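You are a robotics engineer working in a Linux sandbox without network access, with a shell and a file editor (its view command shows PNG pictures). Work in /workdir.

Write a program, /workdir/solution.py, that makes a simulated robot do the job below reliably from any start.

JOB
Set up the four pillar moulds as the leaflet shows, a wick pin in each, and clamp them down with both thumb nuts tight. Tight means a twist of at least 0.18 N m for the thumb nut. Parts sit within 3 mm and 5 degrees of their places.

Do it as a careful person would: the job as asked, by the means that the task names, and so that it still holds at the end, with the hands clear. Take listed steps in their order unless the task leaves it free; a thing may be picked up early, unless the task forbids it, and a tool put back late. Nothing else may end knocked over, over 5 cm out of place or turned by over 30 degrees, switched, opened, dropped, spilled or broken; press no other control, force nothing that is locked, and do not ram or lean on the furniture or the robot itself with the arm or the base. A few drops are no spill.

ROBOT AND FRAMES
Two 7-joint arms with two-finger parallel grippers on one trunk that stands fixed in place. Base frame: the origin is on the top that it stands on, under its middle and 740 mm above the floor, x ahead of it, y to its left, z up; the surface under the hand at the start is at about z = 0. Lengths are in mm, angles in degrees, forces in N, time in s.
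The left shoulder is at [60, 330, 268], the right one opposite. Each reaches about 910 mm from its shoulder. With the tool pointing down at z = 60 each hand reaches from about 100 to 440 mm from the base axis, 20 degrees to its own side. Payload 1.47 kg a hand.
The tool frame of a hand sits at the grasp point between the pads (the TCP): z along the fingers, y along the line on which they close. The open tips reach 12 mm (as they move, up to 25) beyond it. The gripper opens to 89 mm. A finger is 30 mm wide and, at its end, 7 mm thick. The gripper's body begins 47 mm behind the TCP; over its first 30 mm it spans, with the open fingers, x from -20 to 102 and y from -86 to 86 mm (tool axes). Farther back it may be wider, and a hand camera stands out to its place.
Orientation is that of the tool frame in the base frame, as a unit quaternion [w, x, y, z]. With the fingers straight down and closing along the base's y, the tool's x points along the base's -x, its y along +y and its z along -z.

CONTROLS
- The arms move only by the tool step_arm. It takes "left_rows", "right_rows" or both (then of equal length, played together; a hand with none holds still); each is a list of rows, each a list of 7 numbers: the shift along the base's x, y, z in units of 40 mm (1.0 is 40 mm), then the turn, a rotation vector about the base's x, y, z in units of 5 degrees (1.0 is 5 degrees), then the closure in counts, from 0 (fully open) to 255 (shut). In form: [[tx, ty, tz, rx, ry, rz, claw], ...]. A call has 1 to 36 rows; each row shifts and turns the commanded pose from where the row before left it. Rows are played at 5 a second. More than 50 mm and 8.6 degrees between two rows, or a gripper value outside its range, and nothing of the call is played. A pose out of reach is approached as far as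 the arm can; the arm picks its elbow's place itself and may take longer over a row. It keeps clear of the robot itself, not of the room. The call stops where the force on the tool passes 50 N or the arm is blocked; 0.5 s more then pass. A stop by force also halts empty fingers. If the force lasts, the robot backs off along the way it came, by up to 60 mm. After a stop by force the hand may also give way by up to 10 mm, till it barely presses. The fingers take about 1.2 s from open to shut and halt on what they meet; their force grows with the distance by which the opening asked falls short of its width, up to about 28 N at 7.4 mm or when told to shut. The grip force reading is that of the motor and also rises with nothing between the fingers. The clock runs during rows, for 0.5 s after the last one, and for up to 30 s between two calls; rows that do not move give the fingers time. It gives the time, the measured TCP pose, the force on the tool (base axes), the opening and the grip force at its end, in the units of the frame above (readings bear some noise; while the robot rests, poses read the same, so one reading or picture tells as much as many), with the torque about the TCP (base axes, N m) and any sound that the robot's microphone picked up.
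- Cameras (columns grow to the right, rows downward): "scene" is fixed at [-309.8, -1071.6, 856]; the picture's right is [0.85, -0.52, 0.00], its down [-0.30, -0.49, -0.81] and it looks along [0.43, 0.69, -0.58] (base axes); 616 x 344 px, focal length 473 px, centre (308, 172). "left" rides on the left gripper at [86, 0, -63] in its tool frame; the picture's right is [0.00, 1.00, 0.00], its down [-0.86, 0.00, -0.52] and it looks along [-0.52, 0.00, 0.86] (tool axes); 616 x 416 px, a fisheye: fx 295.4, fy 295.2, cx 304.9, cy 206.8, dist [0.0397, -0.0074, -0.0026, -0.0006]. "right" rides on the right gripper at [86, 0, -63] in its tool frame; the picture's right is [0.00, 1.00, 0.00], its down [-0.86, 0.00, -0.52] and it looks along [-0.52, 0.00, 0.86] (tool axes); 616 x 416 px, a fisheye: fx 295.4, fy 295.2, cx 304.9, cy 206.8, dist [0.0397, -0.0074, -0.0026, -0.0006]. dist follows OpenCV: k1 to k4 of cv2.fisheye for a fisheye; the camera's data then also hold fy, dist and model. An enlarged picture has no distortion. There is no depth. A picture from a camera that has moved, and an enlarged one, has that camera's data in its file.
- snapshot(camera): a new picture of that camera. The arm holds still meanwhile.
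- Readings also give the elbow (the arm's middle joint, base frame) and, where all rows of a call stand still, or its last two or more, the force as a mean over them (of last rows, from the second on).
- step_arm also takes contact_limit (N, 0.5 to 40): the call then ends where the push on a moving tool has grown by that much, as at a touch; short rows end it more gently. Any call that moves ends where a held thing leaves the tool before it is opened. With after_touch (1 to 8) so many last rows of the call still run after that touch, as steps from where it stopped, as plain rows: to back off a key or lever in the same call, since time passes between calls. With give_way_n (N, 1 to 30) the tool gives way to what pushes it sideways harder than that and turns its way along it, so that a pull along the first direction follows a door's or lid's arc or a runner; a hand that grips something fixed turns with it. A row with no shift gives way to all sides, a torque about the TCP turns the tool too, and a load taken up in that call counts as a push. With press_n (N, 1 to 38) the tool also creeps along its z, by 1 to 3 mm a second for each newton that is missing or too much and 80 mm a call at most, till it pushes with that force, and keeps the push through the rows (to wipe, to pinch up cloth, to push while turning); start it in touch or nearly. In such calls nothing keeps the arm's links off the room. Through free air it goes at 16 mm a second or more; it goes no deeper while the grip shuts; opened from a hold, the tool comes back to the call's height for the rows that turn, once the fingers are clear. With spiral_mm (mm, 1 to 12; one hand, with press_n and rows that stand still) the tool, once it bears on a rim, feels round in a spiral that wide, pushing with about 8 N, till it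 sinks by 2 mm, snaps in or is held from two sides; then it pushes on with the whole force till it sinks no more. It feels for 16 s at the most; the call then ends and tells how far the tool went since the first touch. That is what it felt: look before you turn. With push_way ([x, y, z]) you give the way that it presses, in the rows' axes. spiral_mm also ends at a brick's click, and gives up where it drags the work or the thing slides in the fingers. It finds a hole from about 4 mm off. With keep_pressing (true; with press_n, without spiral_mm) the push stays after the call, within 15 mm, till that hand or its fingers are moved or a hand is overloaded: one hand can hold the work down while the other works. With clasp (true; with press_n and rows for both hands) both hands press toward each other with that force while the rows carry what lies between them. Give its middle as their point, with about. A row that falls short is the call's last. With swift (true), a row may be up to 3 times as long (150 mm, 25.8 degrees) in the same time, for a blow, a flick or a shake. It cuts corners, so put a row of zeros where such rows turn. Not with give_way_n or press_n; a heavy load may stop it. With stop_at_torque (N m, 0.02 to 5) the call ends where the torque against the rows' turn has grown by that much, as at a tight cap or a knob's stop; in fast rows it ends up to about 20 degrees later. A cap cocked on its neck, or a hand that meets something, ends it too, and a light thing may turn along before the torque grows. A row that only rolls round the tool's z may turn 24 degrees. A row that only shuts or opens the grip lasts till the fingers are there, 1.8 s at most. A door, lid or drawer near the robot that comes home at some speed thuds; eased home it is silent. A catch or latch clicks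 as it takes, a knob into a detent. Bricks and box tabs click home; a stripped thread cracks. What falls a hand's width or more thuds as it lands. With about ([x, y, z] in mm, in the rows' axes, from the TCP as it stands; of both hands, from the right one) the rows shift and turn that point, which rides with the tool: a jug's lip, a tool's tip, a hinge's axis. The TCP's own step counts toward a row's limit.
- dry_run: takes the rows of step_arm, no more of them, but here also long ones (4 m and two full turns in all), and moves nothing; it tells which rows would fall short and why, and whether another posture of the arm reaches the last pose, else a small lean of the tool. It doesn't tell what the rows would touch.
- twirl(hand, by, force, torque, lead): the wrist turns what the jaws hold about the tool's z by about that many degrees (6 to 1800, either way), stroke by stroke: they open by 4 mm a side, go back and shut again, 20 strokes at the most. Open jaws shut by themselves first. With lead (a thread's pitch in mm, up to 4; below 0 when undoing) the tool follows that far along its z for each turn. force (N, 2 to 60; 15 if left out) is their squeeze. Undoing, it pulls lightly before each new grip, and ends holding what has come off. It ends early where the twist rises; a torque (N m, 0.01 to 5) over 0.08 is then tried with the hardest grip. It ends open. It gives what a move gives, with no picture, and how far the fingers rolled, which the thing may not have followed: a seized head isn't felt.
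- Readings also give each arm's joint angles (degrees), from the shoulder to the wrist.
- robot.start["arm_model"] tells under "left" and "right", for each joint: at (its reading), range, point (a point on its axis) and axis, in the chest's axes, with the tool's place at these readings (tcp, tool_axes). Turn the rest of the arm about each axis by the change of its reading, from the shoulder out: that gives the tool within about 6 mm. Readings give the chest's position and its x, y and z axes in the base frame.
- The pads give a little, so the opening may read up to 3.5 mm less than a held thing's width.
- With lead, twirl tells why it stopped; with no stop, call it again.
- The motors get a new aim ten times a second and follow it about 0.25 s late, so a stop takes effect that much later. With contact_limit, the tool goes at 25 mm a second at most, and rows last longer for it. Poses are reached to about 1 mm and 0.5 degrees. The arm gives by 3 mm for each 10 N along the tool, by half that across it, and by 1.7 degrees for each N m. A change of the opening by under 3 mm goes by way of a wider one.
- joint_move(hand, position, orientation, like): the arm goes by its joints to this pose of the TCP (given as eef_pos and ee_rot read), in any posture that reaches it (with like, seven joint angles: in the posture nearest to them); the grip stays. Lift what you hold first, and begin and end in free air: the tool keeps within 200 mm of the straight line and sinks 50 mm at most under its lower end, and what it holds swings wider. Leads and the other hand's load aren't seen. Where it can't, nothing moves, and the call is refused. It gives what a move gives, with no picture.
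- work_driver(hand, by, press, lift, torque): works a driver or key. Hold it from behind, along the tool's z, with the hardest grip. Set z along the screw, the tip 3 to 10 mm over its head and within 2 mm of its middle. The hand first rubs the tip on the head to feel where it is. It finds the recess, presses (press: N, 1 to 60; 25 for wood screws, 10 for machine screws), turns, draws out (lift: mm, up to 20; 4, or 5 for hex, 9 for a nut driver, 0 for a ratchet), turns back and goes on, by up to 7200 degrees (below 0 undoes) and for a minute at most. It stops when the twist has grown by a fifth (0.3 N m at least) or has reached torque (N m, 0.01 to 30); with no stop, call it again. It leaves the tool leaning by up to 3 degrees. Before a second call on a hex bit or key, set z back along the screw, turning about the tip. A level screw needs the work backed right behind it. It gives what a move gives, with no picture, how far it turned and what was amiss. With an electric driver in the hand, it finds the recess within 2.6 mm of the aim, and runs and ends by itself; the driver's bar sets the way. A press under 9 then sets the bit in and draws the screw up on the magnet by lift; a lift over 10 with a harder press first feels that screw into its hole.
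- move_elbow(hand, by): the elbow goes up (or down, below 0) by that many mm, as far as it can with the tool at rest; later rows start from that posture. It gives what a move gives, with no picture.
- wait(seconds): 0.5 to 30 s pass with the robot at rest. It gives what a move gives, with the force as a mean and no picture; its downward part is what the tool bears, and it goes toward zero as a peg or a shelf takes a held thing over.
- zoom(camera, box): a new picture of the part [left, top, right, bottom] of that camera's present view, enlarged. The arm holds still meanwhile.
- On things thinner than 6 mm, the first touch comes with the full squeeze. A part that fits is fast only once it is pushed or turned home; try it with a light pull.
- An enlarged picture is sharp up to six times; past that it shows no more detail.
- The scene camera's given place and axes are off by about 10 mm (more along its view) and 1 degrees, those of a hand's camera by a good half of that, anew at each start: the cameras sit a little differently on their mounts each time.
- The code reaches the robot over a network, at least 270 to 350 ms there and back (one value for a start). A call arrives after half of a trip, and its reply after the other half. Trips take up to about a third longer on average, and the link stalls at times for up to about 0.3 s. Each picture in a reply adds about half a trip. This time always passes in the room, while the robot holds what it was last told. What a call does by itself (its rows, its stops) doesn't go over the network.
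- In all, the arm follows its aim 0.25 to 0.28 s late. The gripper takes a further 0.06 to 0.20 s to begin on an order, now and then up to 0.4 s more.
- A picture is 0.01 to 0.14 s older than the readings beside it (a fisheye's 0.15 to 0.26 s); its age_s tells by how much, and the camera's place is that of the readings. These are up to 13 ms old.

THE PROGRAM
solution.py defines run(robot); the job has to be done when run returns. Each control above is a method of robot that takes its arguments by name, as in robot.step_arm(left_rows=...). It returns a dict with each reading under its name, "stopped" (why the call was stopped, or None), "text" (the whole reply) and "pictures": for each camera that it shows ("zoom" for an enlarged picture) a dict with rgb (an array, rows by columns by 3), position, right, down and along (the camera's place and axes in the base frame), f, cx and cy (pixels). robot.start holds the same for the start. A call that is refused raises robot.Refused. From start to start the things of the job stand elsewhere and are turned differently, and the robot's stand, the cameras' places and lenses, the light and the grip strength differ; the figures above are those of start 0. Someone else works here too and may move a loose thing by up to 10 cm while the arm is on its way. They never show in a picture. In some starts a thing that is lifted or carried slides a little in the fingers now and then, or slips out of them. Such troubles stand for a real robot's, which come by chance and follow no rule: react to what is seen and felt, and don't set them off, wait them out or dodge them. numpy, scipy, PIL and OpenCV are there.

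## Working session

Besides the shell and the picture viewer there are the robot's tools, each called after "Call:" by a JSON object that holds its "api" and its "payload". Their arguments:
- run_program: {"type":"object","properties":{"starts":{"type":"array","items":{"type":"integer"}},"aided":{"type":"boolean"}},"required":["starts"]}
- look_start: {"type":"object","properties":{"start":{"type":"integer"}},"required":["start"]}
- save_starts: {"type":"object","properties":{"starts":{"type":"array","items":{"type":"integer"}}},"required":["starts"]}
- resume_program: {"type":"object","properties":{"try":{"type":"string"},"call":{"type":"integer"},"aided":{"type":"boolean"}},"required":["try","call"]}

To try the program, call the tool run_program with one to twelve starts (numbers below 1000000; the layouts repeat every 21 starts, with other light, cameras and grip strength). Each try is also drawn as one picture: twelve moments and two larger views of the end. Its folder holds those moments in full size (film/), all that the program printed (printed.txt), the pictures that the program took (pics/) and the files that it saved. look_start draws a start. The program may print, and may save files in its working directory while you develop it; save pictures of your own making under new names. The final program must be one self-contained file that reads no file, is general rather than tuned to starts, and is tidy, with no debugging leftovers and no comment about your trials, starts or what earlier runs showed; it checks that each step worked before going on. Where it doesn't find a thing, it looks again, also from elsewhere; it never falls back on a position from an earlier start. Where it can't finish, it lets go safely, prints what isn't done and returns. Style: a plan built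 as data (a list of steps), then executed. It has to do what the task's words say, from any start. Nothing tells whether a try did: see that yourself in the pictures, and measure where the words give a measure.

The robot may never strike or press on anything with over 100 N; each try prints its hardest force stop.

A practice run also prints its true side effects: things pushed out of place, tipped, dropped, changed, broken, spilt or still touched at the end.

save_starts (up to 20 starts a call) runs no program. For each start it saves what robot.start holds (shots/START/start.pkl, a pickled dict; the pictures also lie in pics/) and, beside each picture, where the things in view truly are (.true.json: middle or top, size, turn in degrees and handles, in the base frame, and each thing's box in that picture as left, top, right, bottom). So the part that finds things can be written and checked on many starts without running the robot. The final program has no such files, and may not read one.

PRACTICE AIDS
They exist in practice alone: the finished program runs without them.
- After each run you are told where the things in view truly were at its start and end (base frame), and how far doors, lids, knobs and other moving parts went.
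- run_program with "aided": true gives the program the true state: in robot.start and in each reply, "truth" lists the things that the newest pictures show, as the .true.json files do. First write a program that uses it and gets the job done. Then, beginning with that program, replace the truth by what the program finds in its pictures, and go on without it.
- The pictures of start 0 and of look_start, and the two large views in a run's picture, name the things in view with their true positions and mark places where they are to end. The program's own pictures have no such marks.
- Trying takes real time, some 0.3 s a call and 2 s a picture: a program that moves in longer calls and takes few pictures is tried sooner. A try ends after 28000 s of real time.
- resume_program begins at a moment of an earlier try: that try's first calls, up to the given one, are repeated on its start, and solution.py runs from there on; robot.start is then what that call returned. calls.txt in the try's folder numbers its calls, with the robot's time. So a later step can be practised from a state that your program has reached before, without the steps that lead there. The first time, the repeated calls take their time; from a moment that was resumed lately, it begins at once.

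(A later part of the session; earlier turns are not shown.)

```bash
cd /workdir; wc -l src/*.py; cat src/f_survey.py
```

```text
   155 src/a_geometry.py
   257 src/b_kit.py
    42 src/c_hand.py
   252 src/d_vision.py
   262 src/e_arm.py
   327 src/f_survey.py
   342 src/g_scene.py
   332 src/h_hands.py
    77 src/i_survey.py
   436 src/j_job.py
    86 src/k_plan.py
  2568 total
# ------------------------------------------------------------ finding things

HUES = {"red": (2, 12), "yellow": (48, 13), "green": (135, 30), "blue": (224, 14)}     # middle and half width
CELL = 2.0
MAP_X, MAP_Y = np.arange(-120, 781, CELL), np.arange(-720, 721, CELL)
MAP = np.stack(np.broadcast_arrays(MAP_X[None], MAP_Y[:, None], 0.0), -1)
SIGHT = 420.0        # how far to the side a camera still sees well
SURE = 0.55          # the quality of a fit that can be believed


def from_above(view, image, z, stride=1):
    """A view's image drawn onto the level z of the map, and where it is seen well."""
    grid = MAP[::stride, ::stride] + UP * z
    near = np.hypot(*(grid - view.eye.at).T[:2]).T < SIGHT
    pixels = np.full((*near.shape, 2), -9.0)
    pixels[near] = view.project(grid[near])
    return view.sample(image, pixels), view.shows(pixels)


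def grey_shares(view):
    """Each pixel's shares of red, green and blue, with the colour cast of the light taken out."""
    rgb = np.float32(view.rgb) + 3
    shares = rgb / rgb.mean(axis=2, keepdims=True)
    greyish = (np.ptp(shares, axis=2) < 0.35) & (rgb[..., 1] > 70)
    return shares / np.median(shares[greyish], axis=0) if greyish.any() else shares


def tint(view, colour):
    """How clearly each pixel has this colour, from 0 to 1."""
    hue, saturation, _ = cv2.split(cv2.cvtColor(grey_shares(view), cv2.COLOR_RGB2HSV))
    middle, width = HUES[colour]
    return np.clip((saturation - 0.15) / 0.2, 0, 1) * np.clip((width - np.abs(wrap(hue - middle))) / 6 + 1, 0, 1)


def edge_field(views, z, channel):
    """The edges that the views agree on at level z, as complex numbers.

    Their angle is that of the gradient; for the grey channel it is doubled, so that the sign drops out.
    """
    total, count = 0, 0.7
    for view in views:
        value, seen = from_above(view, tint(view, channel) if channel in HUES else np.float32(view.rgb).mean(axis=2), z)
        slope = cv2.Sobel(value, -1, 1, 0) + 1j * cv2.Sobel(value, -1, 0, 1)
        size = np.abs(slope) + 1e-6
        edge = slope / (size + (1.2 if channel in HUES else cv2.blur(value, (9, 9)) / 4 + 10))
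        seen = ndimage.binary_erosion(seen)
        total = total + seen * (edge * slope / size if channel == "grey" else edge)
        count = count + seen
    return total / count


def match(edges, shape, half, yaw, blur):
    """How well a circle (half = radius) or a rectangle (half = two half sides) fits at each cell.

    Of a rectangle's long sides, the one that fits less well counts.
    """
    reach = int((np.linalg.norm(half) + 3 * blur) / CELL) + 2
    local = np.stack(np.meshgrid(*[np.arange(-reach, reach + 1) * CELL] * 2), -1) @ turn_z(yaw)[:2, :2]
    gap = np.linalg.norm(local, axis=2) - half[0] if len(half) == 1 else outside(*(np.abs(local) - half).T).T
    normal = np.gradient(gap, axis=1) + 1j * np.gradient(gap, axis=0)
    normal = normal / (np.abs(normal) + 1e-6)
    weight = np.exp(-0.5 * (gap / blur) ** 2)
    kernel = (normal ** 2 if shape.channel == "grey" else -shape.sign * normal) * weight / weight.sum()
    sides = [kernel * (local[..., 1] * sign > 0) for sign in (-1, 1)] if len(half) == 2 and half[1] < half[0] else [kernel]
    return np.min([sum(cv2.filter2D(np.float32(take(edges)), -1, np.float32(take(side)), borderType=cv2.BORDER_CONSTANT)
                       for take in (np.real, np.imag)) for side in sides], axis=0)


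def best_places(edges, shape, half, count, blur=1.6, yaws=(0,)):
    """The poses on the table at which an outline fits best."""
    score, best_yaw = np.full(edges.shape, -1, np.float32), np.zeros(edges.shape)
    for yaw in yaws:
        fitness = match(edges, shape, np.array(half), yaw, blur)
        best_yaw[fitness > score] = yaw
        score = np.maximum(score, fitness)
    keep_off = np.maximum(np.array(half * 2) * 1.3 if len(half) == 1 else (max(half[0] * 0.15, 30), half[1] * 0.15), 14) / CELL
    places = []
    for _ in range(count):
        row, column = np.unravel_index(np.argmax(score), score.shape)
        places.append(Pose(MAP[row, column], turn_z(best_yaw[row, column])))
        cv2.ellipse(score, ((int(column), int(row)), tuple(2 * keep_off), best_yaw[row, column]), -1, -1)
    return places


def nearest_views(views, pose, count=5):
    """The views that show a place best."""
    at = pose.at[None] + UP * 10
    showing = [view for view in views if view.shows(view.project(at))[0] and apart(view.eye.at, pose.at) < SIGHT]
    return sorted(showing, key=lambda view: np.linalg.norm(view.eye.at - pose.at) / view.focal[0])[:count]


def ways(pose, *names):
    """Freedoms for a fit: shifts along a pose's own axes (x, y, z) and turns about them (X, Y, Z)."""
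    return [np.roll([*pose.axes[:, "xyz".index(name.lower())], 0, 0, 0], 3 * name.isupper()) for name in names]


def turning(axis, point, pose):
    """The freedom of a pose to turn about an axis through a point."""
    return [*np.cross(np.radians(axis), pose.at - point), *axis]


def has_spokes(views, place, colour):
    """Whether the ring at a place is a cap: its three spokes make the brightness swing round it."""
    angle = np.radians(np.arange(0, 360, 5))
    circle = place.at + np.column_stack([np.cos(angle), np.sin(angle), 0 * angle]) * (RING_RADIUS[colour] + 0.5) / 2 + UP * 14
    swings = []
    for view in nearest_views(views, place, 3):
        level = np.log(view.sample(view.rgb, view.project(circle)) + 15.0)
        swings.append(np.abs(np.exp(3j * np.outer([1, 2], angle)) @ level).sum(axis=0).max() / len(angle))
    return np.median(swings or [0]) > 0.11


def is_black(views, place):
    """Whether the thing at a place is without colour, as a nut is."""
    points = place.at + np.array([[8, 0, 18], [-8, 0, 18], [0, 8, 18], [0, -8, 18]])
    colours = [view.sample(view.rgb, view.project(points)).mean(axis=0) for view in nearest_views(views, place, 3)]
    return bool(colours) and np.median([np.ptp(rgb) / (rgb.max() + 25) for rgb in colours]) < 0.24


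def has_its_colour(part, pose, views):
    """Whether a foot's or a cap's colour shows where it would be at this pose."""
    insides = [view.blank(np.ones_like(view.open_pixels), part.hulls(), pose, 0) == 0 for view in views]
    return any(tint(view, part.colour)[inside].sum() > 0.25 * inside.sum() for view, inside in zip(views, insides))


def round_places(part, views, free, floor=0.0):
    """Places on a floor where a round part may stand."""
    level, radius, count = {"tube": (90, part.radius - 1.3, 4), "pin": (3, DISC_RADIUS, 24),
                            "nut": (14, NUT_RADIUS, 10)}.get(part.kind, (14, part.radius, 3))
    places = best_places(edge_field(views, floor + level, part.shape.channel) * free, part.shape, (radius,), count)
    return [place.shifted(UP * floor) for place in places if part.kind != "nut" or is_black(views, place)]


def guesses(part, views, free):
    """Poses that a part may stand in, on the cells that are `free`, with the freedoms and spans to try them by."""
    shape = part.shape
    if part.kind == "plate":
        places = best_places(edge_field(views, 14, "light") * free, shape, PLATE_HALF, 4, 3, range(0, 180, 3))
        return [(place @ Pose(0 * UP, turn_z(flip)), ways(place, *"xyZ"), [14, 5, 2]) for place in places for flip in (0, 180)]
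    if part.kind == "bar":
        places = best_places(edge_field(views, 22, "grey") * free, shape, BAR_HALF, 5, 2.5, range(0, 180, 2))
        return [(part.centred(place.shifted(UP * (rest + 7)), turn([roll, 0, 0])), ways(place, *"xyZzY"), [12, 5, 1.5, 0, 0])
                for place in places for rest in (0, 7, 14) for roll in (0, 90)]
    places = round_places(part, views, free)
    if part.kind in RINGS:
        places = [fit(shape, place, nearest_views(views, place), FLAT, [10, 10]).pose for place in places]
        places = [place for place in places if has_spokes(views, place, part.colour) == (part.kind == "cap")]
    return [(place, FLAT, [6, 6]) for place in places]


def falls(part, views, free, floor):
    """Like `guesses`, for a round part that may have fallen onto a floor."""
    found = [(place, FLAT, [6, 6]) for place in round_places(part, views, free, floor)[:8]]
    if part.slender:
        level, lean, flips = (floor + 6, 96, (0, 180)) if part.kind == "pin" else (floor + part.radius, 90, (0,))
        for look in (Shape(), Shape("light", 1), Shape("light", -1)):       # any edges, or a bright or a dark stripe
            edges = edge_field(views, level, look.channel) * free
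            found += [(part.centred(place.shifted(UP * level), turn_z(flip) @ turn_y(lean)), ways(place, *"xyZz"), [16, 4, 4, 4])
                      for place in best_places(edges, look, (part.height / 2, part.radius), 4, 2, range(0, 180, 5)) for flip in flips]
    return found


def likely_poses(part, views, others, free):
    """Where a part may have got to, clear of the `others`; the likeliest, by fit and nearness, first."""
    plate = next(other for other in others if other.kind == "plate")
    views = [view.without([other for other in others if other is not plate]) for view in views]
    on_plate = plate.blocks()[0].beside(MAP)
    if part.kind == "bar":
        tries = guesses(part, views, free)
    else:
        near_plate = free & (np.abs(on_plate) > 5) & (on_plate < part.height / 2)
        tries = falls(part, views, free & (on_plate > 5), 0) + falls(part, views, near_plate, plate.height)
        if part.kind == "pin":       # it may bridge other parts
            tries += falls(part, views, free, plate.height + 8)
    fits = [fit(part.shape, pose, nearest_views(views, pose), freedoms, spans) for pose, freedoms, spans in tries]
    poses = []
    for found in sorted(fits, key=lambda found: apart(found.pose.at, part.middle) / 2000 - found.quality * found.share):
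        log("likely", part, part.middle_at(found.pose), found.pose.lean, found.quality, found.share, quiet=len(poses) > 3)
        if found.quality > 0.2 and all(apart(part.middle_at(found.pose), part.middle_at(pose)) > 25 for pose in poses):
            poses.append(found.pose)
    return poses


def lie_of(part, views, blocks):
    """The fit of a part in close views of about its place, whichever way up it lies."""
    level = Pose(part.middle * [1, 1, 0], turn_z(part.pose.yaw))
    if part.kind == "bar":
        poses = [part.pose] + [part.centred(level.shifted(UP * z), turn([roll, pitch, 0]))
                               for roll in (0, 90) for z, pitch in ((7.5, 0), (21, 0), (15, 3), (15, -3))]
        poses += [fit(part.shape, pose, views, ways(level, *"xyZ"), [6, 10, 4], blocks).pose for pose in poses]
        return max((fit(part.shape, pose, views, ways(level, *"xyzZYX"), [4, 3, 3, 0, 0, 0], blocks) for pose in poses),
                   key=lambda found: found.quality)

    def attempt(pose, shift, swing):
        turns = [turning(axis, part.middle_at(pose), pose) for axis in pose.axes.T[:2]]
        return fit(part.shape, pose, views, [*FLAT, SHIFT_Z, *turns], [shift] * 3 + [swing] * 2, blocks, guesses=2)

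    def merit(found):       # the underside has fewer edges, and so fits more easily
        sunk = part.outline(found.pose)[:, 2].min() < -3
        return found.quality * min(found.share / 0.8, 1) - 0.12 * (found.pose.lean > 60 and not part.slender) - sunk

    fits = [attempt(part.pose, 7, 0)]
    if merit(fits[0]) < 0.8:
        ends = [part.pose] if part.slender and part.upright else [part.pose, part.flipped(part.pose)]
        poses = ends[1:] + [end.shifted(UP * 16) for end in ends]
        if not part.slender:
            edge = level.shifted(UP * (part.outline(part.pose)[:, 2].min() + part.radius))
            poses += [part.centred(edge, turn_z(yaw) @ turn_y(90)) for yaw in range(0, 360, 30)]
        elif not part.upright:       # it may lean on something
            level_axis = unit(np.cross(UP, part.pose.axes[:, 2]))
            poses += [part.centred(Pose(part.middle + UP * abs(pitch) * 0.8), turn(level_axis * pitch) @ end.axes)
                      for end in ends[:1 + (part.kind == "pin")] for pitch in (-32, -16, 16, 32)]
        fits += [attempt(pose, 10, 0) for pose in poses]
        fits += [attempt(found.pose, 5, 14) for found in sorted(fits, key=merit)[-3:]]
    return max(fits, key=merit)


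def locate(parts, views, others=(), free=True):
    """Find these parts in the views, clear of the `others`; returns those that were not found."""
    blocks = [block for other in others for block in other.blocks()]
    free = free & np.all([block.beside(MAP) > 2 for block in blocks] + [np.ones(MAP.shape[:2], bool)], axis=0)
    fits = []
    for name, part in {str(part): part for part in parts}.items():
        for pose, freedoms, spans in guesses(part, views, free):
            fits.append((name, fit(part.shape, pose, nearest_views(views, pose), freedoms, spans, blocks)))
    missing, taken = list(parts), list(others)
    for name, found in sorted(fits, key=lambda item: -item[1].quality):
        part = next((part for part in missing if str(part) == name), None)
        if part and found.quality > SURE - 0.1 * (part.kind in RINGS) and not any(other.overlaps(found.pose) for other in taken):
            part.pose = found.pose
            log("found", part, found.pose.at, found.pose.lean, found.quality)
            missing.remove(part)
            taken.append(part)
    return missing


def learn_mounts(mounts, views, rings, passes):
    """Calibrate the cameras on coloured parts; each pass has a span to search and the least quality that counts."""
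    for span, least in passes:
        sightings = []
        for part in rings:
            fits = [fit(part.shape, part.pose, [view], FLAT, [span, span])
                    for view in nearest_views(views, part.pose, len(views))]
            sightings.append((part, [found.scans[0] for found in fits if found.quality > least
                                     and found.scans[0].share > 0.8 and found.scans[0].scale < 1.9]))
        calibrate(mounts, [(part, scans) for part, scans in sightings if len(scans) > 1])
    for view in views:
        view.open_pixels = view.mask_hand()


def rough_rings(views):
    """Places of the feet and caps, as far as they show before the cameras are calibrated."""
    return [Part("cap" if has_spokes(views, place, colour) else "foot", colour, place) for colour in COLOURS
            for place in best_places(edge_field(views, 12, colour), shape_of("cap", colour), (RING_RADIUS[colour],), 2, 4)]


def find_leaflet(views):
    """The pose of the middle of the leaflet's lower edge: the one on which most of its outline is found."""
    edges = edge_field(views, 0, "grey") * (MAP[..., 0] > 250) * (np.abs(MAP[..., 1]) < 330)
    lines = best_places(edges, LEAFLET_SHAPE, (0.1, LEAFLET_HALF), 16, 2, range(-20, 21, 2))
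    places = [line @ Pose([0, along, 0]) for line in lines for along in (-100, -50, 0, 50, 100)]
    fits = [fit(LEAFLET_SHAPE, place, nearest_views(views, place, 6), ways(place, *"xyZ"), [4, 30, 1]) for place in places]
    return max(fits, key=lambda found: found.quality ** 2 * found.points).pose


def clear_of_leaflet(leaflet, points):
    """How far places on the table are from the leaflet's stand and the wall behind it."""
    back, along, _ = np.moveaxis(leaflet.inverse().apply(points), -1, 0)
    return np.minimum(outside(-back, np.abs(along) - LEAFLET_HALF), leaflet.at[0] + LEAFLET_DEPTH - points[..., 0])


def bare_table(view, shaded):
    """The pixels that show nothing but table: its colour, and no edge but for soft shadows where it is `shaded`."""
    level = cv2.GaussianBlur(np.log(np.float32(view.rgb) + 25), (0, 0), 1.0)
    slope = np.hypot(cv2.Sobel(level, -1, 1, 0), cv2.Sobel(level, -1, 0, 1)).max(axis=2)
    colourful = np.ptp(cv2.blur(grey_shares(view), (3, 3)), axis=2) > 0.3
    smooth = view.open_pixels * ((slope < np.where(shaded, 0.5, 0.2)) & ~colourful)
    smooth = cv2.morphologyEx(smooth, cv2.MORPH_OPEN, np.ones((3, 3)))
    _, labels, stats, _ = cv2.connectedComponentsWithStats(smooth, connectivity=4)
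    return np.uint8(smooth & (stats[:, cv2.CC_STAT_AREA] > 6000)[labels])


class Clutter:
    """The room that other things may take up: all that no camera has seen past onto the bare table."""

    STRIDE, LEVEL, LEVELS = 2, 12.0, 26

    def __init__(self):
        self.map = MAP[::self.STRIDE, ::self.STRIDE]
        self.ground = (self.map[..., 0] > 0) & np.all([block.beside(self.map) > 22 for block in ROBOT_BLOCKS], axis=0)
        self.counts = np.zeros((self.LEVELS, 3, *self.ground.shape), np.int16)
        self.solid = self.distances = None

    def carve(self, views, parts, leaflet):
        """Count how often each cell is seen against something unknown, the bare table and something known."""
        for view in views:
            rest = view.blank(np.ones_like(view.open_pixels), [LEAFLET_SHAPE.samples[:, 0]], leaflet, 4)
            lit = np.ones_like(rest)
            for part in parts:
                view.blank(rest, part.hulls(), part.pose, 5)
                view.blank(lit, [hull * [1, 1, 0] for hull in part.hulls()], part.pose, 30)
            picture = np.uint8(np.where(rest, bare_table(view, lit == 0), 2))
            for level, counts in enumerate(self.counts):
                image, shown = from_above(view, picture, level * self.LEVEL, self.STRIDE)
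                counts += shown & (image == np.arange(3)[:, None, None])
        self.forget([])

    def forget(self, blocks):
        """Clear the cells on which these blocks stand."""
        for block in blocks:
            self.ground &= block.beside(self.map) > 8
        blocked, bare, known = self.counts.transpose(1, 0, 2, 3)
        solid = (bare < np.clip((bare + blocked) / 3, 1, 2)) & ((blocked > 0) | (known == 0))
        solid[0] = ndimage.binary_opening(solid[0] & self.ground, np.ones((3, 3)))
        self.solid = np.pad(np.logical_and.accumulate(solid), ((0, 3), (0, 0), (0, 0)))
        self.distances = ndimage.distance_transform_edt(~self.solid, (self.LEVEL, *[CELL * self.STRIDE] * 2))

    def under(self, values, points):
        """The values that a map like its own has under these points."""
        cells = (points - self.map[0, 0]) / (CELL * self.STRIDE)
        return ndimage.map_coordinates(values, cells.T[1::-1], order=0, mode="nearest")

    def distance(self, points):
        cells = (points - self.map[0, 0]) / [CELL * self.STRIDE, CELL * self.STRIDE, self.LEVEL]
        return ndimage.map_coordinates(self.distances, np.moveaxis(cells, -1, 0)[::-1], order=1, mode="nearest")
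```

```bash
cd /workdir; cat dev/lib.py dev/final.py dev/chk.py dev/build.sh dev/ed.py; ls runs | tail -30; df -h . | tail -1; nproc
```

```text
import glob,sys,os,pickle,time
os.environ.setdefault('OMP_NUM_THREADS','1')
def log(*a,**k): pass
for f in sorted(glob.glob('/workdir/src/*.py')): exec(compile(open(f).read(),f,'exec'))
sys.path.insert(0,'/workdir/dev')
from truth import load
np.set_printoptions(precision=2,suppress=True,linewidth=170)
def overlay(view,items,scale=1):
    im=cv2.resize(view.rgb,None,fx=scale,fy=scale,interpolation=cv2.INTER_CUBIC).copy()
    m=cv2.resize(view.open_pixels,None,fx=scale,fy=scale,interpolation=cv2.INTER_NEAREST)
    cv2.drawContours(im,cv2.findContours(m,cv2.RETR_LIST,cv2.CHAIN_APPROX_NONE)[0],-1,(0,255,255),1)
    for shape,pose in items:
        P=shape.seen_from(pose.inverse().apply(view.eye.at),np.linalg.norm(view.eye.at-pose.at)<.45*view.focal[0])[0]
        for u,v in (view.project(pose.apply(P))+.5)*scale-.5:
            if 0<=u<im.shape[1] and 0<=v<im.shape[0]: cv2.circle(im,(int(round(u)),int(round(v))),1,(255,0,255),-1)
    return im
def save(ims,cols=3,out='/tmp/t.png'):
    h=max(i.shape[0] for i in ims); w=max(i.shape[1] for i in ims); cols=min(cols,len(ims)); rows=(len(ims)+cols-1)//cols
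    W=np.zeros((h*rows,w*cols,3),np.uint8)
    for k,i in enumerate(ims):
        if i.ndim==2: i=np.dstack([i]*3)
        W[k//cols*h:k//cols*h+i.shape[0],k%cols*w:k%cols*w+i.shape[1]]=np.clip(i,0,255)
    cv2.imwrite(out,W[...,::-1])

def getv(run,n):
    d=pickle.load(open(f'/workdir/runs/{run}/v{n:03d}.pkl','rb')); d['rgb']=cv2.imdecode(d['rgb'],1); m=Mount(); m.error=d['error']; return View(d,m,d['opening']),[Pose(*p) for p in d['poses']]
def crop(v,items,c,half,scale):
    im=overlay(v,items,scale); u=(v.project(np.array(c,float))*scale).astype(int); h=half*scale
    im=cv2.copyMakeBorder(im,h,h,h,h,0); return im[max(u[1],0):u[1]+2*h,max(u[0],0):u[0]+2*h]
def survey_views(s):
    d,T=load(s); M={k:Mount() for k in SIDES}
    for k,e in pickle.load(open(f'/workdir/data/mount{s}.pkl','rb')).items(): M[k].error=e
    return [View(v['pic'],M[v['hand']]) for v in d['views']],T
def mosaic(V,z=0):
    L=[from_above(v,v.rgb,z) for v in V]; g=np.stack(np.meshgrid(MAP_X,MAP_Y),-1)
    D=np.array([np.where(seen,np.linalg.norm(g-v.eye.at[:2],axis=2),1e4) for v,(im,seen) in zip(V,L)])
    A=np.array([im for im,_ in L]); k=D.argmin(0)
    return np.take_along_axis(A,k[None,...,None],0)[0]*(D.min(0)<1e4)[...,None].astype(np.uint8)
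def survey_parts(s):
    P,L=pickle.load(open(f'/workdir/data/parts{s}.pkl','rb')); return [Part(k,c,Pose(a,x)) for k,c,a,x in P],Pose(*L)
def load_state(run,call):
    S=pickle.load(open(f'/workdir/runs/{run}/s{call:04d}.pkl','rb')); sc=Scene()
    sc.parts=[Part(k,c,Pose(*p)) for k,c,p in S['parts']]; sc.leaflet=Pose(*S['leaflet'])
    c=sc.clutter; c.counts[:,1]=2*(np.unpackbits(S['solid'])[:np.prod(S['shape'])].reshape(S['shape'])[:26]==0); c.forget([])
    return sc,S
def height_map(sc):
    h=sc.clutter.solid.sum(0)*12; im=cv2.applyColorMap(np.uint8(np.clip(h,0,255)),cv2.COLORMAP_JET)[...,::-1].copy(); im[h==0]=255
    for b in sc.blocks()+ROBOT_BLOCKS: im[np.abs(b.beside(sc.clutter.map))<2.5]=0
    return cv2.resize(im,None,fx=2,fy=2,interpolation=cv2.INTER_NEAREST).transpose(1,0,2)[::-1,::-1]
def why(sc,part,side,tool,play=7):
    pts=np.vstack([tool.apply(hand_points(open_width(part,g),5)) for g in (0,play)])
    blocks=[b for b in sc.blocks([part]) if not b.is_under(part.pose.at)]
    back,along,up=sc.leaflet.inverse().apply(pts).T; s,c=np.sin(np.radians(LEAFLET_LEAN)),np.cos(np.radians(LEAFLET_LEAN))
    P=[posture(side,tool.shifted(UP*r)) for r in (0,160)]
    return dict(spin=spin(side,tool),parts=min(b.distance(pts).min() for b in blocks),robot=min(b.distance(pts).min() for b in ROBOT_BLOCKS),
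      leaf=outside(up*s-back*c,np.abs(along)-LEAFLET_HALF,up-LEAFLET_LENGTH*c).min()-3,wall=sc.leaflet.at[0]+LEAFLET_DEPTH-pts[:,0].max(),clut=sc.clutter.distance(pts).min(),
      arm=min(arm_room(side,pts+UP*r) for r in (0,110)),low=pts[:,2].min(),strain=max(p.strain for p in P) if all(P) else -1)
def run_views(run,S=None):
    V=[];sides=[]
    for l in open(f'/workdir/runs/{run}/log.txt'):
        if l.startswith('station'): sides.append((l.split()[1],int(l.split('[')[-1].split(']')[0])))
        elif l.startswith('found'): break
    M={s:Mount() for s in SIDES}
    for side,n in sides:
        v=getv(run,n)[0]; v.mount=M[side]
        if S: v.mount.error=S['arms'][side][0]; v.open_pixels=v.mask_hand()
        V.append(v)
    return V,M
def first_state(run): return load_state(run,int(sorted(glob.glob(f'/workdir/runs/{run}/s0*.pkl'))[0][-8:-4]))
def rough_views(run):
    """station views with the mounts as they are after the first calibration (cached)"""
    views,M=run_views(run); f=f'/workdir/data/rough_{run}.pkl'
    if not os.path.exists(f):
        learn_mounts(list(M.values()), views, rough_rings(views), ((16, 0.3), (6, 0.5), (3, 0.7))); pickle.dump({k:m.error for k,m in M.items()},open(f,'wb'))
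    for k,e in pickle.load(open(f,'rb')).items(): M[k].error=e
    for v in views: v.open_pixels=v.mask_hand()
    return views
import types
def job_of(sc,S):
    j=Job.__new__(Job); j.scene=sc; j.hands=types.SimpleNamespace(side=S['side'],load=None,scene=sc); j.filled={k:sc.parts[i] for k,i in S['filled'].items()}; j.lost=[]; j.vouched=[]; return j
def states(run): return [int(f[-8:-4]) for f in sorted(glob.glob(f'/workdir/runs/{run}/s[0-9]*.pkl'))]
"""src/*.py without the log lines -> solution.py"""
import ast,glob
src=''.join(open(f).read() for f in sorted(glob.glob('/workdir/src/*.py')))
def is_log(n): return isinstance(n,ast.Expr) and isinstance(n.value,ast.Call) and getattr(n.value.func,'id',None)=='log'
drop=set()
for n in ast.walk(ast.parse(src)):
    if is_log(n) or isinstance(n,(ast.For,ast.If)) and not n.orelse and all(map(is_log,n.body)):
        drop|=set(range(n.lineno,n.end_lineno+1))
out=''.join(l for i,l in enumerate(src.splitlines(True),1) if i not in drop)
ast.parse(out); assert 'log(' not in out.replace('np.log(','')
open('/workdir/solution.py','w').write(out); print(len(out.splitlines()),'lines; longest',max(map(len,out.splitlines())),'; over 120:',sum(len(l)>120 for l in out.splitlines()))
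import ast,builtins,symtable
src=open('/workdir/solution.py').read()
st=symtable.symtable(src,'s','exec'); G={s.get_name() for s in st.get_symbols() if s.is_assigned() or s.is_imported() or s.is_namespace()}|set(dir(builtins))
def walk(t):
    for s in t.get_symbols():
        if s.is_global() and s.is_referenced() and s.get_name() not in G and t.get_name()!='top': print('undefined',t.get_name(),s.get_name())
    for c in t.get_children(): walk(c)
walk(st)
T=ast.parse(src); defs={n.name for n in ast.walk(T) if isinstance(n,(ast.FunctionDef,ast.ClassDef))}|{t.id for n in T.body if isinstance(n,ast.Assign) for x in n.targets for t in ast.walk(x) if isinstance(t,ast.Name)}
used={n.id for n in ast.walk(T) if isinstance(n,ast.Name) and isinstance(n.ctx,ast.Load)}|{n.attr for n in ast.walk(T) if isinstance(n,ast.Attribute)}
print('unused:',sorted(d for d in defs-used if not d.startswith('__')))
#!/bin/bash
# usage: build.sh [extra.py]  -> solution.py = src/*.py (+ extra)
cd /workdir; cat src/*.py $@ > solution.py; python3 -m py_compile solution.py && wc -l solution.py
def sub(f,a,b):
    f='/workdir/src/'+f; s=open(f).read(); assert s.count(a)==1,(f,a,s.count(a)); open(f,'w').write(s.replace(a,b))
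def between(f,a,b,new):
    f='/workdir/src/'+f; s=open(f).read(); i=s.index(a); j=s.index(b,i+1) if b else len(s); open(f,'w').write(s[:i]+new+s[j:])
033_start175
033_start176
033_start177
033_start178
033_start179
033_start180
034_start181
034_start182
034_start183
034_start184
034_start185
034_start186
034_start187
034_start188
034_start189
034_start190
034_start191
034_start192
035_start201
035_start202
035_start203
035_start204
035_start205
035_start206
035_start207
035_start208
035_start209
035_start210
035_start211
035_start212
/dev/vda        252G  4.8G   77G   6% /
2
```

```bash
cd /workdir; cat src/b_kit.py | sed -n 130,257p; grep -n "def fit" -A62 src/d_vision.py
```

```text
    shape = Shape("light", -1).box(*PLATE_HALF, height, 6, OUTLINE)
    for colour in COLOURS:
        shape.hole(RING_RADIUS[colour] + RECESS_PLAY, height, x=RECESS_AT[colour])
    return shape


def leaflet_shape():
    up, front, side = turn_y(LEAFLET_LEAN) @ UP, turn_y(LEAFLET_LEAN) @ [-1, 0, 0], np.array([0.0, 1, 0])
    shape, share = Shape(), np.linspace(0, 1, 30)[:, None]
    for end in (-1, 1):
        shape.add(end * LEAFLET_HALF * side + share * LEAFLET_LENGTH * up, up, front, end * side, CREASE)
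        shape.add((2 * share - 1) * LEAFLET_HALF * side + (end > 0) * LEAFLET_LENGTH * up, side, front, end * up, CREASE)
    return shape


LEAFLET_SHAPE = leaflet_shape()
PLATE_OUTLINE = Shape("light", -1).box(*PLATE_HALF, HEIGHT["plate"], 6, OUTLINE)
HELD_PIN_SHAPE = disc_shape().wall(PIN_RADIUS, 12, 45, count=5)
STUD_SHAPE = Shape().hole(2.0, 0, count=24).circle(STUD_RADIUS, -1.5, count=24).wall(STUD_RADIUS, -24, -2)


@dataclass(eq=False)
class Part:
    kind: str
    colour: str = None       # for a tube: the colour of the foot that it fits
    pose: Pose = None

    def __str__(self):
        return f"{self.colour} {self.kind}" if self.colour else self.kind

    @property
    def shape(self):
        in_recess = self.kind == "foot" and self.pose is not None and abs(self.pose.at[2] - SEAT_Z["foot"]) < 3
        return shape_of(self.kind, self.colour, in_recess)

    @property
    def height(self):
        return HEIGHT[self.kind]

    @property
    def radius(self):
        if self.kind in RINGS:
            return RING_RADIUS[self.colour]
        if self.kind == "tube":
            return TUBE_RADIUS[self.colour]
        return {"pin": PIN_RADIUS, "nut": NUT_RADIUS, "bar": BAR_HALF[1], "plate": PLATE_HALF[1]}[self.kind]

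    @property
    def width(self):
        """The width at which the fingers hold it."""
        return self.height if self.kind == "bar" and not self.upright else 2 * self.radius

    @property
    def slender(self):
        return self.kind in ("pin", "tube")

    @property
    def upright(self):
        return self.pose.lean < 20

    @property
    def middle(self):
        return self.middle_at(self.pose)

    @property
    def top(self):
        return self.outline(self.pose)[:, 2].max()

    def middle_at(self, pose):
        return pose.apply(UP * self.height / 2)

    def centred(self, frame, axes):
        """Its pose when its middle is at a frame's origin and it has these axes in that frame."""
        return frame @ Pose(0 * UP, axes) @ Pose(-UP * self.height / 2)

    def outline(self, pose):
        """Its corner points, were it at this pose."""
        return pose.apply(np.concatenate(self.hulls()))

    def flipped(self, pose):
        """The pose in which it takes up the same room, end for end."""
        return pose @ Pose(UP * self.height, turn_y(180))

    def blocks(self):
        """The room that it takes up."""
        at, yaw = self.pose.at, self.pose.yaw
        if self.kind == "plate":
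            return [Block(at, 0, self.height, PLATE_HALF, yaw)] \
                + [Block(self.pose.apply([x, 0, 0]), STUD_RADIUS, STUD_TOP) for x in (-STUD_AT, STUD_AT)]
        top = self.top
        if self.kind == "bar":
            return [Block(self.middle, 0, top, BAR_HALF, yaw)]
        axis = self.pose.axes[:, 2]
        rounding = self.radius * abs(axis[2])
        body = Block(self.middle, rounding, top, (np.hypot(*axis[:2]) * self.height / 2, self.radius - rounding), heading(axis))
        return [body, Block(at, DISC_RADIUS, at[2] + (DISC_HEIGHT if self.upright else DISC_RADIUS))] if self.kind == "pin" else [body]

    def distance(self, pose, points):
        """How far these points are from the round part, were it at this pose."""
        x, y, z = pose.inverse().apply(points).T
        return outside(np.hypot(x, y) - self.radius, np.abs(z - self.height / 2) - self.height / 2).min()

    def hold_in(self, tool):
        """Its pose in a tool that grips it; a tube's top is the end nearer to the hand."""
        hold = tool.inverse() @ self.pose
        hold = self.flipped(hold) if self.kind == "tube" and hold.lean < 90 else hold
        return hold.shifted(-self.middle_at(hold) * [0, 1, 0])

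    def overlaps(self, pose):
        """Whether something else at this pose would stand where this part does."""
        return min(block.beside(pose.at) for block in self.blocks()) < 6

    def coincides(self, other):
        """Whether a like part is in the same place."""
        return self.kind == other.kind and np.linalg.norm(self.middle - other.middle) < 8

    def hulls(self):
        """Corner points of its convex pieces, in its own frame."""
        rim = self.shape.samples[:, 0]
        if self.kind == "plate":
            stud = STUD_SHAPE.samples[:, 0] * [1, 1, 0]
            return [rim] + [np.concatenate([stud + [x, 0, z] for z in (0, STUD_TOP)]) for x in (-STUD_AT, STUD_AT)]
        if self.kind == "pin":
            disc = rim[rim[:, 2] < 10]
            return [disc, np.concatenate([disc * [0.25, 0.25, 0] + UP * z for z in (0, self.height)])]
        return [rim]


176:def fit(shape, pose, views, freedoms, spans, blocks=(), guesses=1):
177-    """Move a shape till its edges lie on those in the views.
178-
179-    `freedoms` are the ways in which it may move (rows for Pose.nudged) and `spans` how far it
180-    is searched along each; a span of 0 leaves that freedom to the final, local adjustment.
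181-    With several `guesses`, that many rough matches and the given pose are followed up.
182-    """
183-    freedoms, spans = np.array(freedoms, float), np.array(spans, float)
184-    size = np.abs(shape.samples[:, 0]).max()
185-    lever = np.linalg.norm(freedoms[:, :3], axis=1) + np.radians(np.linalg.norm(freedoms[:, 3:], axis=1)) * size
186-
187-    def scans_at(reach):
188-        return [scan for scan in (Scan(view, shape, pose, reach, blocks) for view in views) if scan.count]
189-
190-    if (spans * lever).max() > 0.6:
191-        scans = scans_at(np.linalg.norm(spans * lever))
192-        if not scans:
193-            return Fit(pose)
194-        cells = 8 if np.count_nonzero(spans) < 4 else 4
195-        grid = np.stack(np.meshgrid(*[np.linspace(-span, span, 2 * cells + 1 if span else 1) for span in spans]), -1)
196-        grid = grid.reshape(-1, len(spans))
197-        coarseness = (spans * lever).max() / cells
198-        votes = sum(scan.votes(grid @ scan.gradient(pose, freedoms).T, coarseness) for scan in scans)
199-        votes = votes - 1e-3 * np.abs(grid).sum(axis=1)
200-        fits = [fit(shape, pose, views, freedoms, spans * 0, blocks)] if guesses > 1 else []
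201-        for _ in range(guesses):
202-            best = grid[np.argmax(votes)]
203-            votes[np.all(np.abs(grid - best) <= 0.3 * spans, axis=1)] = 0
204-            fits.append(fit(shape, pose.nudged(best @ freedoms), views, freedoms, spans * 0.25, blocks))
205-        return max(fits, key=lambda found: found.quality - 0.01 * np.linalg.norm(found.pose.at - pose.at))
206-    for spread in (0.7, 0.5, 0.35, 0.25):
207-        scans = scans_at(1.5)
208-        if not scans:
209-            return Fit(pose)
210-        found = [scan.peaks(spread) for scan in scans]
211-        gradient = np.vstack([scan.gradient(pose, freedoms) for scan in scans])
212-        gap = np.concatenate([offset * scan.scale for scan, (offset, _) in zip(scans, found)])
213-        blur = np.concatenate([np.full(scan.count, max(spread, 0.6 * scan.scale)) for scan in scans])
214-        clarity = np.concatenate([weight for _, weight in found])
215-        change = np.zeros(len(freedoms))
216-        for _ in range(4):
217-            weight = clarity / (blur ** 2 + (gap - gradient @ change) ** 2) ** 2 * blur ** 2
218-            change = np.linalg.solve(gradient.T * weight @ gradient + 0.3 * np.diag(lever ** 2), gradient.T * weight @ gap)
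219-        pose = pose.nudged(change @ freedoms)
220-    close = np.abs(gap - gradient @ change) < np.maximum(0.5, 1.7 * blur)
221-    return Fit(pose, float(np.mean(clarity * close)), len(gap), scans)
222-
223-
224-def calibrate(mounts, sightings):
225-    """Adjust the camera mounts and the places of upright parts together.
226-
227-    `sightings` pairs each part with the scans in which it was found.
228-    """
229-    rows = [(index, scan, *scan.peaks(max(0.5, 1.2 * scan.scale)))
230-            for index, (_, scans) in enumerate(sightings) for scan in scans]
231-    prior = np.tile([4, 4, 8, 0.6, 0.6, 0.6, 0.5, 0.5, 0.5], len(mounts))
232-    starts = [part.pose for part, _ in sightings]
233-
234-    def unpack(values):
235-        for mount, error in zip(mounts, values[:len(prior)].reshape(-1, 9)):
236-            mount.error = error.copy()
237-        return [start.shifted([*shift, 0]) for start, shift in zip(starts, values[len(prior):].reshape(-1, 2))]
238-
```

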